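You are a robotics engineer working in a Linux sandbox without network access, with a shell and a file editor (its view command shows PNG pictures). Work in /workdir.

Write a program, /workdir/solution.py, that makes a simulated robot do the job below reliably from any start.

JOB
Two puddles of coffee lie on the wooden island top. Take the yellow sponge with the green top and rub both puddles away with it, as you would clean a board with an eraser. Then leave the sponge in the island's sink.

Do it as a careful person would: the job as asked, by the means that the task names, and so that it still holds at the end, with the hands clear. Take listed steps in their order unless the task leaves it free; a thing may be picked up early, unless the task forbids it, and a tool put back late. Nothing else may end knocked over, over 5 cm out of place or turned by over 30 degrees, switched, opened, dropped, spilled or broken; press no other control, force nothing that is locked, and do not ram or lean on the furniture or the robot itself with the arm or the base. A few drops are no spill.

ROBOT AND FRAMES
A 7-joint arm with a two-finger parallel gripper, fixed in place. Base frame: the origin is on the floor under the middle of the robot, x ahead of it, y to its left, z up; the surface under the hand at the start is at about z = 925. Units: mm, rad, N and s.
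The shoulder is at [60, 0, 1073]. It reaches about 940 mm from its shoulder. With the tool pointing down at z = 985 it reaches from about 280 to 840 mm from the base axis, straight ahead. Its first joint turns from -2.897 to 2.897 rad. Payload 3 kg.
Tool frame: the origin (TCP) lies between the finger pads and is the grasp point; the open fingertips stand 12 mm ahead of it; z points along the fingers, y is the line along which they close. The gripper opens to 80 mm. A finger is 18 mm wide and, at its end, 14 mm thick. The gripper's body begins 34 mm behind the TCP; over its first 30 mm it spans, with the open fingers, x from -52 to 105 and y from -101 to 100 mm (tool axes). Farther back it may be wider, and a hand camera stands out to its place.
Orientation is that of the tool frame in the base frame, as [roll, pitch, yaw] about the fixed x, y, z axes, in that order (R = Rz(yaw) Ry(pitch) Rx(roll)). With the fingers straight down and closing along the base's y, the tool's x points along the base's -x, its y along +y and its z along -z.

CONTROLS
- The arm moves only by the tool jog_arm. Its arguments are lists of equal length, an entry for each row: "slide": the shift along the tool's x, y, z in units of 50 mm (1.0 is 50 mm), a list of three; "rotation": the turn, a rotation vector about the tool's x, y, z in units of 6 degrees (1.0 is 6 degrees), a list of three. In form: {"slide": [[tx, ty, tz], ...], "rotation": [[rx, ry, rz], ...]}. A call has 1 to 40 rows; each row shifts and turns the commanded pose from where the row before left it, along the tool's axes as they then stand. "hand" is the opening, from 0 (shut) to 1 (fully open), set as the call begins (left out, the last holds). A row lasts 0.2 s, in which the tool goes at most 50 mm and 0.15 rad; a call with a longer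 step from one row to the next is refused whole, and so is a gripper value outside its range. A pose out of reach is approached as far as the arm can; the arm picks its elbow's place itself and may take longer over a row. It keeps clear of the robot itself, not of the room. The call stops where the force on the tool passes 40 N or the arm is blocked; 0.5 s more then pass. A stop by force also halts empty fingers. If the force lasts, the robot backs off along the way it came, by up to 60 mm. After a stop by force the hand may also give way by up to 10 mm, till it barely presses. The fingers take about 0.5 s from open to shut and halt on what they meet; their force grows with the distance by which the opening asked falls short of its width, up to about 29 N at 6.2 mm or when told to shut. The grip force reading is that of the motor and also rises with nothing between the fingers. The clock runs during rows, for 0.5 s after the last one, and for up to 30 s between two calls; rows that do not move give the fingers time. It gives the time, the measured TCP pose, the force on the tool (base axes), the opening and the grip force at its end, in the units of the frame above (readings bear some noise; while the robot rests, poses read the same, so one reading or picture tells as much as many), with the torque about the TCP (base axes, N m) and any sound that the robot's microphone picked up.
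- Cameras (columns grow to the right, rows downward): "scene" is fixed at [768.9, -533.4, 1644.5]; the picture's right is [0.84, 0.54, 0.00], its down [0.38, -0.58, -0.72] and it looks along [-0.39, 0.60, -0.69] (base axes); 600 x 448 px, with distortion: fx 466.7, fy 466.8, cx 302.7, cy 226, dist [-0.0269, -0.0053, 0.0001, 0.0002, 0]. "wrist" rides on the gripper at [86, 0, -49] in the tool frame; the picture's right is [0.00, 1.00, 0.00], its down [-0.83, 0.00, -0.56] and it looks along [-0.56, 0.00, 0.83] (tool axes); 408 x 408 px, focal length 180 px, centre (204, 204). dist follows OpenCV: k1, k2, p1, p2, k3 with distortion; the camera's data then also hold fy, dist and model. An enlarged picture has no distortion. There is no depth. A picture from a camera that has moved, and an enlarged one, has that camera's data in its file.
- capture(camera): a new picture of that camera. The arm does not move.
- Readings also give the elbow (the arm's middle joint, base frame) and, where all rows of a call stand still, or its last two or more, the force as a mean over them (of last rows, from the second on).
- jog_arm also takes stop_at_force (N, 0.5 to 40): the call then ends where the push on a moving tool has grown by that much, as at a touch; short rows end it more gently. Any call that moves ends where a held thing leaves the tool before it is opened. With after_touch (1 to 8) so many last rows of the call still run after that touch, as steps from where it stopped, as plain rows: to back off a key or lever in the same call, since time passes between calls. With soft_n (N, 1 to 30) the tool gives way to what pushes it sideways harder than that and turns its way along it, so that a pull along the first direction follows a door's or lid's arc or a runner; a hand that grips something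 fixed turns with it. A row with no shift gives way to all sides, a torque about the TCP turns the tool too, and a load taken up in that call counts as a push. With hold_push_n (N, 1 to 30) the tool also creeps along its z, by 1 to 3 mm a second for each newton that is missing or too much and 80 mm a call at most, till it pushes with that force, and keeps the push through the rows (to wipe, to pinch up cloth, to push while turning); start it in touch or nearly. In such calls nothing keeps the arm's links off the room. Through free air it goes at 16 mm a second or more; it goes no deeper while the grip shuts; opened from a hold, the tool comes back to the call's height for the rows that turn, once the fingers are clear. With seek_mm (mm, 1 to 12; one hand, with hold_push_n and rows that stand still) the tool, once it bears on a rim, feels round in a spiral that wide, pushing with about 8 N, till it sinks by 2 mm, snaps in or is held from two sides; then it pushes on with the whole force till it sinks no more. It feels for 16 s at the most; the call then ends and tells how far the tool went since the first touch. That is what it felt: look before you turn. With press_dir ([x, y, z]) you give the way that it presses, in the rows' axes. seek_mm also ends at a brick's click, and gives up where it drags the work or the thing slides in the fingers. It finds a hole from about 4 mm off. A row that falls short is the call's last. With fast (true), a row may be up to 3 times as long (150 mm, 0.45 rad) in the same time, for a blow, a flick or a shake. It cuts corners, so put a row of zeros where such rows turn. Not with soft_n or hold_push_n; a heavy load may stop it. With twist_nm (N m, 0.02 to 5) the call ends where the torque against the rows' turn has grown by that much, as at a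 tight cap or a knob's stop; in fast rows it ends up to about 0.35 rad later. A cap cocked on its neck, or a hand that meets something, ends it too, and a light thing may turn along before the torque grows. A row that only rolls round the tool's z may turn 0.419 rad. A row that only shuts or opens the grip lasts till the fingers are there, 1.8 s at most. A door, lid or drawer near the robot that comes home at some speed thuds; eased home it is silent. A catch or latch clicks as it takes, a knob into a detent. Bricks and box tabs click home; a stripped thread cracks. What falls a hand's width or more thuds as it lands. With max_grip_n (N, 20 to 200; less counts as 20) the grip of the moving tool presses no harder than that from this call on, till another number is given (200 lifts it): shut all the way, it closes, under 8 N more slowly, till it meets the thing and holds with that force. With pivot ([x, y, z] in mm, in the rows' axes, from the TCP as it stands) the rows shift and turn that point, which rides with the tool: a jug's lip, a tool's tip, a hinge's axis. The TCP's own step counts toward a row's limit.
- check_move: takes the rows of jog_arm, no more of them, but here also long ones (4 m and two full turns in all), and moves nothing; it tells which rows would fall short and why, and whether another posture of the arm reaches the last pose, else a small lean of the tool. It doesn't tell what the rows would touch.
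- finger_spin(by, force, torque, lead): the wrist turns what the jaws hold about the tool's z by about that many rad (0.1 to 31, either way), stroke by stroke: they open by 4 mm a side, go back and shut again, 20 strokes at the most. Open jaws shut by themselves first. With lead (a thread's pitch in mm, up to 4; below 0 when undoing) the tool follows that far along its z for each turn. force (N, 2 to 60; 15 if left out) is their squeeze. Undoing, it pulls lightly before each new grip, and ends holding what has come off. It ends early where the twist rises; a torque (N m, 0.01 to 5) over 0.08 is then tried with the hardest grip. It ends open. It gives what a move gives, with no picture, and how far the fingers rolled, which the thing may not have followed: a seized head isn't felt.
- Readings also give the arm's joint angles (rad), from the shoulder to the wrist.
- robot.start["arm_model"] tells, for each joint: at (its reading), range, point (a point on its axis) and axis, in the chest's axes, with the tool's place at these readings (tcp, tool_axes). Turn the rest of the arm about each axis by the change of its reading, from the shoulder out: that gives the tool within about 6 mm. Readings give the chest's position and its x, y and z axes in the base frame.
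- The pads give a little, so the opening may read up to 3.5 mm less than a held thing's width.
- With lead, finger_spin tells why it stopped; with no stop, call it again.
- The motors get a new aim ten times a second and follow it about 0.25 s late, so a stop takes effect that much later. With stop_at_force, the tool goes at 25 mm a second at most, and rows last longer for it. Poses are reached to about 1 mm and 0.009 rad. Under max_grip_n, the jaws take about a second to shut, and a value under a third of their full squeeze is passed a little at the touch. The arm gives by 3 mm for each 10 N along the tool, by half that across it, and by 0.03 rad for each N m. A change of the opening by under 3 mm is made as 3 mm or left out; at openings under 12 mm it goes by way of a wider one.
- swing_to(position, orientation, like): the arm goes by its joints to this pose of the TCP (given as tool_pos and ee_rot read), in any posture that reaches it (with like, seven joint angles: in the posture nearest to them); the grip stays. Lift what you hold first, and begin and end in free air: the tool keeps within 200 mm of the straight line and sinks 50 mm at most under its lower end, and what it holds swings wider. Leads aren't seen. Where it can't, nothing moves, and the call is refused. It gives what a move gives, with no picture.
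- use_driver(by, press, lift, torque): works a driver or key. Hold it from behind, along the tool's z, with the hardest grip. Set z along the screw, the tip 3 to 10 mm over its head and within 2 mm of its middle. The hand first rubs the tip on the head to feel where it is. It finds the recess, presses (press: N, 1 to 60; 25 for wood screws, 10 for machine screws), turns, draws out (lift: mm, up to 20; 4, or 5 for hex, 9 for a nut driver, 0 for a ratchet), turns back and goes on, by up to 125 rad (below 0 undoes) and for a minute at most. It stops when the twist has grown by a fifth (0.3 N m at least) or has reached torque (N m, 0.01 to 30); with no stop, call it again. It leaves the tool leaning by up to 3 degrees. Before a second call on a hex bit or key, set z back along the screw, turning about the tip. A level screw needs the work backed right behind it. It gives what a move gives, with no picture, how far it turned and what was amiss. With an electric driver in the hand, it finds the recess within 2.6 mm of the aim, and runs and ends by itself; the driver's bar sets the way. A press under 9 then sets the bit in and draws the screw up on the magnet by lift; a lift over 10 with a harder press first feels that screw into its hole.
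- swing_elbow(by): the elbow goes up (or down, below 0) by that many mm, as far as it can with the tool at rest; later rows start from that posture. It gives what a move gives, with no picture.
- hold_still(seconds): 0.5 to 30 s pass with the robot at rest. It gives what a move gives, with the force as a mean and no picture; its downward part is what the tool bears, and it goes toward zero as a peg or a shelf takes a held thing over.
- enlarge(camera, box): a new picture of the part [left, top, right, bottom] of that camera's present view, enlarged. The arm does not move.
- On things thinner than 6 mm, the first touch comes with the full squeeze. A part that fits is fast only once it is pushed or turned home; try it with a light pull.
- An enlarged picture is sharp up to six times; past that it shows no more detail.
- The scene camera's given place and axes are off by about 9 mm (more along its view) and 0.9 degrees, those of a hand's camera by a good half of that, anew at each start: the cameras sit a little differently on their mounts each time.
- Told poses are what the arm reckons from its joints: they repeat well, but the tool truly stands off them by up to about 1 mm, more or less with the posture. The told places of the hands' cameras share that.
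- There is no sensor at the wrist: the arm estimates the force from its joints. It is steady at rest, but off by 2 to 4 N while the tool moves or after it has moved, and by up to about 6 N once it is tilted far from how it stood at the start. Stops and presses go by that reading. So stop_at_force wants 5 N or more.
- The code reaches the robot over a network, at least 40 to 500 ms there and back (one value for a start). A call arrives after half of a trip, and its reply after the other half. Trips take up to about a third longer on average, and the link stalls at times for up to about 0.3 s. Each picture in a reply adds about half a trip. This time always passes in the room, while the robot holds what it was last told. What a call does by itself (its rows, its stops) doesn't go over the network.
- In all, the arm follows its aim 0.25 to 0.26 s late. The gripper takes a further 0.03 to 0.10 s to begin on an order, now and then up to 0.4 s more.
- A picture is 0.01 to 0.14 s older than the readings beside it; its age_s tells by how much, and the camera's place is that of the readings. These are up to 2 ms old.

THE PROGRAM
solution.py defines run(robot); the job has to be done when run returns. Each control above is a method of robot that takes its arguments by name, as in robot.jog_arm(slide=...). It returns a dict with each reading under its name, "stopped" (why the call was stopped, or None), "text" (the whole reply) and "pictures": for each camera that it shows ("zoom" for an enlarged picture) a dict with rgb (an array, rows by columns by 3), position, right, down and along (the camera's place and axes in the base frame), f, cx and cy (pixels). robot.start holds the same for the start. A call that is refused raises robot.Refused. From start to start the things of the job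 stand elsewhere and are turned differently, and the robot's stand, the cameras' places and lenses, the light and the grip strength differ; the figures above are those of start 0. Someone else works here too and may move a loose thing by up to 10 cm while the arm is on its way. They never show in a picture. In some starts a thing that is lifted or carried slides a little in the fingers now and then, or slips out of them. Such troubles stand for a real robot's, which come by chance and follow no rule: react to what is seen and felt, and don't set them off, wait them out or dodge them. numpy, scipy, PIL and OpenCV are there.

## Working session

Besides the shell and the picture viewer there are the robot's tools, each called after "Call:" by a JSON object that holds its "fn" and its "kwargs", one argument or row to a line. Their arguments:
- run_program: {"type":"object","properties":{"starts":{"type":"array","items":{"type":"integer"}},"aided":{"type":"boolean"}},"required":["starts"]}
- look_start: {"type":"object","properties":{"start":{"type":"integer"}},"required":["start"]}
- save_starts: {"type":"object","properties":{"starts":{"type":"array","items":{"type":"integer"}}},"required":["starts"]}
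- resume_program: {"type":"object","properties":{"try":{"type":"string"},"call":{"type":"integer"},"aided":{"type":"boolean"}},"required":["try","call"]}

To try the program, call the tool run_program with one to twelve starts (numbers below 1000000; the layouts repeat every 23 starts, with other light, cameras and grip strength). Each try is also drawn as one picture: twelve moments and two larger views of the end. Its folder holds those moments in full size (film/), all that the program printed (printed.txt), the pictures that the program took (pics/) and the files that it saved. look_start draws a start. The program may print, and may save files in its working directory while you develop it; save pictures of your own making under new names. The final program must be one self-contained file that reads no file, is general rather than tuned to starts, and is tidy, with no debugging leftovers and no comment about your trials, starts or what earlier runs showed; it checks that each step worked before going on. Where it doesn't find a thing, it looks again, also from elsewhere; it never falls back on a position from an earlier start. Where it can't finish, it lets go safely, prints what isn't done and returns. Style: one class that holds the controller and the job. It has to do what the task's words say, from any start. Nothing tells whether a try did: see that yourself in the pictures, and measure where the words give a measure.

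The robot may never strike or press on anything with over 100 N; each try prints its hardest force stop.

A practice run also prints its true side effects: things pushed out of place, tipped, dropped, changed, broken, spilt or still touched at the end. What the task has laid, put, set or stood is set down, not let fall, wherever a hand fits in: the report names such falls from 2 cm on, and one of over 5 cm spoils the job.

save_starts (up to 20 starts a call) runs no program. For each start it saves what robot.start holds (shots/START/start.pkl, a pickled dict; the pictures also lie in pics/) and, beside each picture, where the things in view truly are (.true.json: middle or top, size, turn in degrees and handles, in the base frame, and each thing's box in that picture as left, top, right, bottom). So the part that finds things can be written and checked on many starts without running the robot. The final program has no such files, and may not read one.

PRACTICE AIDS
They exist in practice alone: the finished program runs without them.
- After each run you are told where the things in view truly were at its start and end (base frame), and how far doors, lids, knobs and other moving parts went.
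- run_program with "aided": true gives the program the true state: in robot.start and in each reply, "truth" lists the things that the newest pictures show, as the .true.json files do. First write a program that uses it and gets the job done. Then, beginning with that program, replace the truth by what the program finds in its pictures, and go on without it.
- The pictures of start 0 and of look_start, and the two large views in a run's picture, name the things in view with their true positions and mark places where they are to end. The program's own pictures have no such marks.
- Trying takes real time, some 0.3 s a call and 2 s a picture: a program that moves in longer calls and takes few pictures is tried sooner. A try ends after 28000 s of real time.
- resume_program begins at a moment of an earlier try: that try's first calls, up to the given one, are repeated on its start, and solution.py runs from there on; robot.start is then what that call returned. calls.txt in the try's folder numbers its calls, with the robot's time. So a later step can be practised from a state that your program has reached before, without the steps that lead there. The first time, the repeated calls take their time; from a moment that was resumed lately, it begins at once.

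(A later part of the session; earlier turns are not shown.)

Call:
{"fn": "run_program", "kwargs": {
  "starts": [69,70,71,72,73,74,75,76,78,79,80,83]
}}

```text
start 69: the program ran to its end; ended at 201 s after 79 calls; force stops 0; side effects: none; picture: runs/008_start69/film.png
truly, at the start (base frame, mm): sponge middle [503.0, 144.0, 941.0]; island sink top [558.0, -155.0, 741.0], turned 0.0 degrees; spoilt apple middle [679.0, 215.0, 946.0], turned 0.0 degrees; hand soap dispenser pump middle [836.0, -50.0, 1121.0], slid to -0.0 (shut 0.0, open 13.0); walnut middle [729.0, 362.0, 946.0], turned -90.0 degrees; nut dish middle [730.0, 390.0, 946.0], turned -90.0 degrees; walnut middle [716.0, 413.0, 946.0], turned -82.0 degrees; hand soap dispenser middle [845.0, -50.0, 1009.0], turned 0.0 degrees
truly, at the end (base frame, mm): sponge middle [573.0, -80.0, 757.0]; island sink top [558.0, -155.0, 741.0], turned 0.0 degrees; hand soap dispenser pump middle [836.0, -50.0, 1121.0], slid to -0.0 (shut 0.0, open 13.0); hand soap dispenser middle [845.0, -50.0, 1009.0], turned 0.0 degrees; island tap middle [797.0, -250.0, 1026.0], turned to -0.0 degrees (shut 0.0, open 60.0); wire caddy middle [845.0, -77.0, 964.0], turned 0.0 degrees; spoilt apple middle [679.0, 215.0, 946.0], turned 0.0 degrees; dishwasher tablet dish middle [880.0, 170.0, 937.0], turned 0.0 degrees; dish soap dispenser middle [880.0, -380.0, 1010.0], turned 0.0 degrees; soap saucer middle [880.0, -380.0, 937.0], turned 0.0 degrees
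truly, parts that move: hand soap dispenser pump slides from 0 (shut) to 13 (open) mm: -0 at the start, -0 to -0 on the way, -0 at the end; island tap turns from 0 (shut) to 60 (open) degrees: -0 at the start, -0 to -0 on the way, -0 at the end; nutcracker lever turns from 0 (shut) to 70 (open) degrees: 0 at the start, 0 to 0 on the way, 0 at the end
Both puddles are rubbed away and the sponge lies in the sink.

start 70: the program ran to its end; ended at 182 s after 68 calls; force stops 0; side effects: none; picture: runs/008_start70/film.png
truly, at the start (base frame, mm): sponge middle [576.0, 197.0, 941.0]; island sink top [558.0, -155.0, 741.0], turned 0.0 degrees; dishwasher program dial middle [358.0, 585.0, 777.0], turned to 0.0 degrees (shut 0.0, open 240.0)
truly, at the end (base frame, mm): sponge middle [566.0, -75.0, 757.0]; island sink top [558.0, -155.0, 741.0], turned 0.0 degrees; hand soap dispenser pump middle [836.0, -50.0, 1121.0], slid to -0.0 (shut 0.0, open 13.0); hand soap dispenser middle [845.0, -50.0, 1009.0], turned 0.0 degrees; island tap middle [797.0, -250.0, 1026.0], turned to -0.0 degrees (shut 0.0, open 60.0); wire caddy middle [845.0, -77.0, 964.0], turned 0.0 degrees; spoilt apple middle [679.0, 215.0, 946.0], turned 0.0 degrees; dishwasher tablet dish middle [880.0, 170.0, 937.0], turned 0.0 degrees; dish soap dispenser middle [880.0, -380.0, 1010.0], turned 0.0 degrees
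truly, parts that move: dishwasher program dial turns from 0 (shut) to 240 (open) degrees: 0 at the start, 0 to 0 on the way, 0 at the end; hand soap dispenser pump slides from 0 (shut) to 13 (open) mm: -0 at the start, -0 to -0 on the way, -0 at the end; island tap turns from 0 (shut) to 60 (open) degrees: -0 at the start, -0 to -0 on the way, -0 at the end; nutcracker lever turns from 0 (shut) to 70 (open) degrees: 0 at the start, 0 to 0 on the way, 0 at the end
Both puddles are rubbed away and the sponge lies in the sink.

start 71: the program ran to its end; ended at 205 s after 79 calls; force stops 0; side effects: none; picture: runs/008_start71/film.png
truly, at the start (base frame, mm): sponge middle [628.0, 260.0, 941.0]; island sink top [608.0, -205.0, 741.0], turned 0.0 degrees; spoilt apple middle [729.0, 165.0, 946.0], turned 0.0 degrees
truly, at the end (base frame, mm): sponge middle [624.0, -133.0, 757.0]; island sink top [608.0, -205.0, 741.0], turned 0.0 degrees; hand soap dispenser pump middle [886.0, -100.0, 1121.0], slid to -0.0 (shut 0.0, open 13.0); hand soap dispenser middle [895.0, -100.0, 1009.0], turned 0.0 degrees; island tap middle [847.0, -300.0, 1026.0], turned to -0.0 degrees (shut 0.0, open 60.0); wire caddy middle [895.0, -127.0, 964.0], turned 0.0 degrees; spoilt apple middle [729.0, 165.0, 946.0], turned 0.0 degrees; dishwasher tablet dish middle [930.0, 120.0, 937.0], turned 0.0 degrees; dish soap dispenser middle [930.0, -430.0, 1010.0], turned 0.0 degrees; soap saucer middle [930.0, -430.0, 937.0], turned 0.0 degrees
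truly, parts that move: nutcracker lever turns from 0 (shut) to 70 (open) degrees: 0 at the start, 0 to 0 on the way, 0 at the end; hand soap dispenser pump slides from 0 (shut) to 13 (open) mm: -0 at the start, -0 to -0 on the way, -0 at the end; island tap turns from 0 (shut) to 60 (open) degrees: -0 at the start, -0 to -0 on the way, -0 at the end
Both puddles are rubbed away and the sponge lies in the sink.

start 72: the program ran to its end; ended at 221 s after 97 calls; force stops 0; side effects: none; picture: runs/008_start72/film.png
truly, at the start (base frame, mm): sponge middle [527.0, 135.0, 941.0]; island sink top [608.0, -155.0, 741.0], turned 0.0 degrees; spoilt apple middle [729.0, 215.0, 946.0], turned 0.0 degrees; walnut middle [779.0, 362.0, 946.0], turned -90.0 degrees; walnut middle [766.0, 413.0, 946.0], turned -82.0 degrees; nut dish middle [780.0, 390.0, 946.0], turned -90.0 degrees; walnut middle [795.0, 398.0, 945.0], turned -91.0 degrees
truly, at the end (base frame, mm): sponge middle [620.0, -78.0, 757.0]; island sink top [608.0, -155.0, 741.0], turned 0.0 degrees; hand soap dispenser pump middle [886.0, -50.0, 1121.0], slid to -0.0 (shut 0.0, open 13.0); hand soap dispenser middle [895.0, -50.0, 1009.0], turned 0.0 degrees; island tap middle [847.0, -250.0, 1026.0], turned to -0.0 degrees (shut 0.0, open 60.0); wire caddy middle [895.0, -77.0, 964.0], turned 0.0 degrees; spoilt apple middle [729.0, 215.0, 946.0], turned 0.0 degrees; dishwasher tablet middle [930.0, 160.0, 938.0], turned 0.0 degrees; dishwasher tablet dish middle [930.0, 170.0, 937.0], turned 0.0 degrees; dishwasher tablet middle [930.0, 180.0, 938.0], turned 0.0 degrees; dish soap dispenser middle [930.0, -380.0, 1010.0], turned 0.0 degrees
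truly, parts that move: hand soap dispenser pump slides from 0 (shut) to 13 (open) mm: -0 at the start, -0 to -0 on the way, -0 at the end; dishwasher program dial turns from 0 (shut) to 240 (open) degrees: 0 at the start, 0 to 0 on the way, 0 at the end; nutcracker lever turns from 0 (shut) to 70 (open) degrees: 0 at the start, 0 to 0 on the way, 0 at the end; island tap turns from 0 (shut) to 60 (open) degrees: -0 at the start, -0 to -0 on the way, -0 at the end; sink cupboard left door turns from 0 (shut) to 105 (open) degrees: 0 at the start, 0 to 0 on the way, 0 at the end
Taking the sponge anew: the sponge slipped out of the fingers.
Both puddles are rubbed away and the sponge lies in the sink.

start 73: the program ran to its end; ended at 223 s after 89 calls; force stops 0; side effects: none; picture: runs/008_start73/film.png
truly, at the start (base frame, mm): sponge middle [633.0, 114.0, 941.0]; island sink top [608.0, -205.0, 741.0], turned 0.0 degrees; spoilt apple middle [729.0, 165.0, 946.0], turned 0.0 degrees
truly, at the end (base frame, mm): sponge middle [624.0, -136.0, 757.0]; island sink top [608.0, -205.0, 741.0], turned 0.0 degrees; hand soap dispenser pump middle [886.0, -100.0, 1121.0], slid to -0.0 (shut 0.0, open 13.0); hand soap dispenser middle [895.0, -100.0, 1009.0], turned 0.0 degrees; island tap middle [847.0, -300.0, 1026.0], turned to -0.0 degrees (shut 0.0, open 60.0); wire caddy middle [895.0, -127.0, 964.0], turned 0.0 degrees; spoilt apple middle [729.0, 165.0, 946.0], turned 0.0 degrees; dishwasher tablet dish middle [930.0, 120.0, 937.0], turned 0.0 degrees; dish soap dispenser middle [930.0, -430.0, 1010.0], turned 0.0 degrees; soap saucer middle [930.0, -430.0, 937.0], turned 0.0 degrees
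truly, parts that move: hand soap dispenser pump slides from 0 (shut) to 13 (open) mm: -0 at the start, -0 to -0 on the way, -0 at the end; nutcracker lever turns from 0 (shut) to 70 (open) degrees: 0 at the start, 0 to 0 on the way, 0 at the end; island tap turns from 0 (shut) to 60 (open) degrees: -0 at the start, -0 to -0 on the way, -0 at the end
Both puddles are rubbed away and the sponge lies in the sink.

start 74: the program ran to its end; ended at 216 s after 89 calls; force stops 0; side effects: none; picture: runs/008_start74/film.png
truly, at the start (base frame, mm): sponge middle [622.0, 135.0, 941.0]; island sink top [608.0, -155.0, 741.0], turned 0.0 degrees; spoilt apple middle [729.0, 215.0, 946.0], turned 0.0 degrees
truly, at the end (base frame, mm): sponge middle [627.0, -79.0, 757.0]; island sink top [608.0, -155.0, 741.0], turned 0.0 degrees; hand soap dispenser pump middle [886.0, -50.0, 1121.0], slid to -0.0 (shut 0.0, open 13.0); hand soap dispenser middle [895.0, -50.0, 1009.0], turned 0.0 degrees; island tap middle [847.0, -250.0, 1026.0], turned to -0.0 degrees (shut 0.0, open 60.0); wire caddy middle [895.0, -77.0, 964.0], turned 0.0 degrees; spoilt apple middle [729.0, 215.0, 946.0], turned 0.0 degrees; dishwasher tablet middle [930.0, 160.0, 938.0], turned 0.0 degrees; dishwasher tablet dish middle [930.0, 170.0, 937.0], turned 0.0 degrees; dish soap dispenser middle [930.0, -380.0, 1010.0], turned 0.0 degrees; soap saucer middle [930.0, -380.0, 937.0], turned 0.0 degrees
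truly, parts that move: hand soap dispenser pump slides from 0 (shut) to 13 (open) mm: -0 at the start, -0 to -0 on the way, -0 at the end; nutcracker lever turns from 0 (shut) to 70 (open) degrees: 0 at the start, 0 to 0 on the way, 0 at the end; island tap turns from 0 (shut) to 60 (open) degrees: -0 at the start, -0 to -0 on the way, -0 at the end
Both puddles are rubbed away and the sponge lies in the sink.

start 75: the program ran to its end; ended at 204 s after 89 calls; force stops 0; side effects: none; picture: runs/008_start75/film.png
truly, at the start (base frame, mm): sponge middle [635.0, 238.0, 941.0]; island sink top [608.0, -105.0, 741.0], turned 0.0 degrees
truly, at the end (base frame, mm): sponge middle [616.0, -33.0, 757.0]; island sink top [608.0, -105.0, 741.0], turned 0.0 degrees; hand soap dispenser middle [895.0, 0.0, 1009.0], turned 0.0 degrees; island tap middle [847.0, -200.0, 1026.0], turned to -0.0 degrees (shut 0.0, open 60.0); wire caddy middle [895.0, -27.0, 964.0], turned 0.0 degrees; spoilt apple middle [729.0, 265.0, 946.0], turned 0.0 degrees; dishwasher tablet middle [930.0, 210.0, 938.0], turned 0.0 degrees; dishwasher tablet dish middle [930.0, 220.0, 937.0], turned 0.0 degrees; dishwasher tablet middle [930.0, 230.0, 938.0], turned 0.0 degrees; dish soap dispenser middle [930.0, -330.0, 1010.0], turned 0.0 degrees; soap saucer middle [930.0, -330.0, 937.0], turned 0.0 degrees
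truly, parts that move: hand soap dispenser pump slides from 0 (shut) to 13 (open) mm: -0 at the start, -0 to -0 on the way, -0 at the end; nutcracker lever turns from 0 (shut) to 70 (open) degrees: 0 at the start, 0 to 0 on the way, 0 at the end; island tap turns from 0 (shut) to 60 (open) degrees: -0 at the start, -0 to -0 on the way, -0 at the end
Both puddles are rubbed away and the sponge lies in the sink.

start 76: the program ran to its end; ended at 172 s after 68 calls; force stops 0; side effects: none; picture: runs/008_start76/film.png
truly, at the start (base frame, mm): sponge middle [624.0, 177.0, 941.0]; island sink top [608.0, -105.0, 741.0], turned 0.0 degrees; spoilt apple middle [729.0, 265.0, 946.0], turned 0.0 degrees; hand soap dispenser pump middle [886.0, 0.0, 1121.0], slid to -0.0 (shut 0.0, open 13.0)
truly, at the end (base frame, mm): sponge middle [626.0, -26.0, 757.0]; island sink top [608.0, -105.0, 741.0], turned 0.0 degrees; hand soap dispenser pump middle [886.0, 0.0, 1121.0], slid to -0.0 (shut 0.0, open 13.0); hand soap dispenser middle [895.0, 0.0, 1009.0], turned 0.0 degrees; island tap middle [847.0, -200.0, 1026.0], turned to -0.0 degrees (shut 0.0, open 60.0); wire caddy middle [895.0, -27.0, 964.0], turned 0.0 degrees; spoilt apple middle [729.0, 265.0, 946.0], turned 0.0 degrees; dishwasher tablet dish middle [930.0, 220.0, 937.0], turned 0.0 degrees; dish soap dispenser middle [930.0, -330.0, 1010.0], turned 0.0 degrees; soap saucer middle [930.0, -330.0, 937.0], turned 0.0 degrees
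truly, parts that move: hand soap dispenser pump slides from 0 (shut) to 13 (open) mm: -0 at the start, -0 to -0 on the way, -0 at the end; island tap turns from 0 (shut) to 60 (open) degrees: -0 at the start, -0 to -0 on the way, -0 at the end; nutcracker lever turns from 0 (shut) to 70 (open) degrees: 0 at the start, 0 to 0 on the way, 0 at the end
Both puddles are rubbed away and the sponge lies in the sink.

start 78: the program ran to its end; ended at 220 s after 89 calls; force stops 0; side effects: none; picture: runs/008_start78/film.png
truly, at the start (base frame, mm): sponge middle [557.0, 144.0, 941.0]; island sink top [658.0, -155.0, 741.0], turned 0.0 degrees
truly, at the end (base frame, mm): sponge middle [675.0, -80.0, 757.0]; island sink top [658.0, -155.0, 741.0], turned 0.0 degrees; hand soap dispenser pump middle [936.0, -50.0, 1121.0], slid to -0.0 (shut 0.0, open 13.0); hand soap dispenser middle [945.0, -50.0, 1009.0], turned 0.0 degrees; island tap middle [897.0, -250.0, 1026.0], turned to -0.0 degrees (shut 0.0, open 60.0); wire caddy middle [945.0, -77.0, 964.0], turned 0.0 degrees; spoilt apple middle [779.0, 215.0, 946.0], turned 0.0 degrees; dishwasher tablet middle [980.0, 160.0, 938.0], turned 0.0 degrees; dishwasher tablet dish middle [980.0, 170.0, 937.0], turned 0.0 degrees; dishwasher tablet middle [980.0, 180.0, 938.0], turned 0.0 degrees; dish soap dispenser pump middle [971.0, -380.0, 1122.0], slid to -0.0 (shut 0.0, open 13.0); dish soap dispenser middle [980.0, -380.0, 1010.0], turned 0.0 degrees; soap saucer middle [980.0, -380.0, 937.0], turned 0.0 degrees
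truly, parts that move: hand soap dispenser pump slides from 0 (shut) to 13 (open) mm: -0 at the start, -0 to -0 on the way, -0 at the end; nutcracker lever turns from 0 (shut) to 70 (open) degrees: 0 at the start, 0 to 0 on the way, 0 at the end; island tap turns from 0 (shut) to 60 (open) degrees: -0 at the start, -0 to -0 on the way, -0 at the end; dish soap dispenser pump slides from 0 (shut) to 13 (open) mm: -0 at the start, -0 to -0 on the way, -0 at the end
Both puddles are rubbed away and the sponge lies in the sink.

start 79: the program ran to its end; ended at 203 s after 88 calls; force stops 0; side effects: none; picture: runs/008_start79/film.png
truly, at the start (base frame, mm): sponge middle [571.0, 225.0, 941.0]; island sink top [558.0, -105.0, 741.0], turned 0.0 degrees; island tap middle [797.0, -200.0, 1026.0], turned to -0.0 degrees (shut 0.0, open 60.0); hand soap dispenser pump middle [836.0, 0.0, 1121.0], slid to -0.0 (shut 0.0, open 13.0); dish soap dispenser pump middle [871.0, -330.0, 1122.0], slid to -0.0 (shut 0.0, open 13.0); hand soap dispenser middle [845.0, 0.0, 1009.0], turned 0.0 degrees; dish soap dispenser middle [880.0, -330.0, 1010.0], turned 0.0 degrees; wire caddy middle [845.0, -27.0, 964.0], turned 0.0 degrees
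truly, at the end (base frame, mm): sponge middle [572.0, -32.0, 757.0]; island sink top [558.0, -105.0, 741.0], turned 0.0 degrees; hand soap dispenser pump middle [836.0, 0.0, 1121.0], slid to -0.0 (shut 0.0, open 13.0); hand soap dispenser middle [845.0, 0.0, 1009.0], turned 0.0 degrees; island tap middle [797.0, -200.0, 1026.0], turned to -0.0 degrees (shut 0.0, open 60.0); wire caddy middle [845.0, -27.0, 964.0], turned 0.0 degrees; spoilt apple middle [679.0, 265.0, 946.0], turned 0.0 degrees; dishwasher tablet dish middle [880.0, 220.0, 937.0], turned 0.0 degrees; dish soap dispenser middle [880.0, -330.0, 1010.0], turned 0.0 degrees; soap saucer middle [880.0, -330.0, 937.0], turned 0.0 degrees
truly, parts that move: island tap turns from 0 (shut) to 60 (open) degrees: -0 at the start, -0 to -0 on the way, -0 at the end; hand soap dispenser pump slides from 0 (shut) to 13 (open) mm: -0 at the start, -0 to -0 on the way, -0 at the end; dish soap dispenser pump slides from 0 (shut) to 13 (open) mm: -0 at the start, -0 to -0 on the way, -0 at the end; dishwasher program dial turns from 0 (shut) to 240 (open) degrees: 0 at the start, 0 to 0 on the way, 0 at the end; nutcracker lever turns from 0 (shut) to 70 (open) degrees: 0 at the start, 0 to 0 on the way, 0 at the end; sink cupboard left door turns from 0 (shut) to 105 (open) degrees: 0 at the start, 0 to 0 on the way, 0 at the end; sink cupboard right door turns from 0 (shut) to 105 (open) degrees: 0 at the start, 0 to 0 on the way, 0 at the end
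Both puddles are rubbed away and the sponge lies in the sink.

start 80: the program ran to its end; ended at 172 s after 69 calls; force stops 0; side effects: none; picture: runs/008_start80/film.png
truly, at the start (base frame, mm): sponge middle [601.0, 185.0, 941.0]; island sink top [658.0, -105.0, 741.0], turned 0.0 degrees; hand soap dispenser pump middle [936.0, 0.0, 1121.0], slid to -0.0 (shut 0.0, open 13.0); spoilt apple middle [779.0, 265.0, 946.0], turned 0.0 degrees
truly, at the end (base frame, mm): sponge middle [672.0, -28.0, 757.0]; island sink top [658.0, -105.0, 741.0], turned 0.0 degrees; hand soap dispenser pump middle [936.0, 0.0, 1121.0], slid to -0.0 (shut 0.0, open 13.0); hand soap dispenser middle [945.0, 0.0, 1009.0], turned 0.0 degrees; island tap middle [897.0, -200.0, 1026.0], turned to -0.0 degrees (shut 0.0, open 60.0); wire caddy middle [945.0, -27.0, 964.0], turned 0.0 degrees; spoilt apple middle [779.0, 265.0, 946.0], turned 0.0 degrees; dishwasher tablet dish middle [980.0, 220.0, 937.0], turned 0.0 degrees; dish soap dispenser middle [980.0, -330.0, 1010.0], turned 0.0 degrees; soap saucer middle [980.0, -330.0, 937.0], turned 0.0 degrees
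truly, parts that move: hand soap dispenser pump slides from 0 (shut) to 13 (open) mm: -0 at the start, -0 to -0 on the way, -0 at the end; nutcracker lever turns from 0 (shut) to 70 (open) degrees: 0 at the start, 0 to 0 on the way, 0 at the end; island tap turns from 0 (shut) to 60 (open) degrees: -0 at the start, -0 to -0 on the way, -0 at the end
Both puddles are rubbed away and the sponge lies in the sink.

start 83: the program ran to its end; ended at 249 s after 107 calls; force stops 0; side effects: none; picture: runs/008_start83/film.png
truly, at the start (base frame, mm): sponge middle [630.0, 146.0, 941.0]; island sink top [608.0, -155.0, 741.0], turned 0.0 degrees; spoilt apple middle [729.0, 215.0, 946.0], turned 0.0 degrees
truly, at the end (base frame, mm): sponge middle [619.0, -81.0, 773.0]; island sink top [608.0, -155.0, 741.0], turned 0.0 degrees; hand soap dispenser middle [895.0, -50.0, 1009.0], turned 0.0 degrees; island tap middle [847.0, -250.0, 1026.0], turned to -0.0 degrees (shut 0.0, open 60.0); wire caddy middle [895.0, -77.0, 964.0], turned 0.0 degrees; spoilt apple middle [729.0, 215.0, 946.0], turned 0.0 degrees; dishwasher tablet dish middle [930.0, 170.0, 937.0], turned 0.0 degrees; dish soap dispenser middle [930.0, -380.0, 1010.0], turned 0.0 degrees; soap saucer middle [930.0, -380.0, 937.0], turned 0.0 degrees
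truly, parts that move: hand soap dispenser pump slides from 0 (shut) to 13 (open) mm: -0 at the start, -0 to -0 on the way, -0 at the end; nutcracker lever turns from 0 (shut) to 70 (open) degrees: 0 at the start, 0 to 0 on the way, 0 at the end; island tap turns from 0 (shut) to 60 (open) degrees: -0 at the start, -0 to -0 on the way, -0 at the end
Taking the sponge anew: the sponge slipped out of the fingers.
Both puddles are rubbed away and the sponge lies in the sink.
```

```bash
cd /workdir; python3 summ.py 008 | cut -c1-230
```

```text
008_start69 top 927.0 picks True gain 0.0295 0.0369 0.0108 rubz 946.1 947.8 w 22.2 23.7 
008_start70 top 925.0 picks True gain 0.0285 0.0277 rubz 948.1 949.8 w 22.3 23.2 
008_start71 top 923.0 picks True gain 0.0317 0.0097 0.0286 rubz 945.4 946.8 w 22.5 23.1 
008_start72 top 925.0 picks True True gain 0.0271 0.033 0.0072 rubz 946.7 948.1 w 10.1 80.1 
008_start73 top 923.0 picks True gain 0.0422 0.0066 0.0371 0.006 rubz 945.6 947.0 w 23.4 25.2 
008_start74 top 925.0 picks True gain 0.0418 0.0059 0.0339 0.0068 rubz 947.5 948.5 w 22.2 23.1 
008_start75 top 925.0 picks True gain 0.0434 0.0137 0.0385 0.0189 rubz 948.1 949.1 w 22.0 22.8 
008_start76 top 925.0 picks True gain 0.0288 0.0294 rubz 945.6 946.8 w 24.5 26.0 
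008_start78 top 923.0 picks True gain 0.0364 0.0063 0.033 0.0111 rubz 947.6 948.4 w 22.7 23.7 
008_start79 top 925.0 picks True gain 0.0602 0.0157 0.0347 0.0061 rubz 946.1 947.3 w 24.9 26.4 
008_start80 top 925.0 picks True gain 0.0298 0.0284 rubz 945.4 946.6 w 23.2 24.2 
008_start83 top 925.0 picks True True gain 0.0068 0.0367 0.0064 rubz 947.8 956.1 w 5.1 80.0 
```

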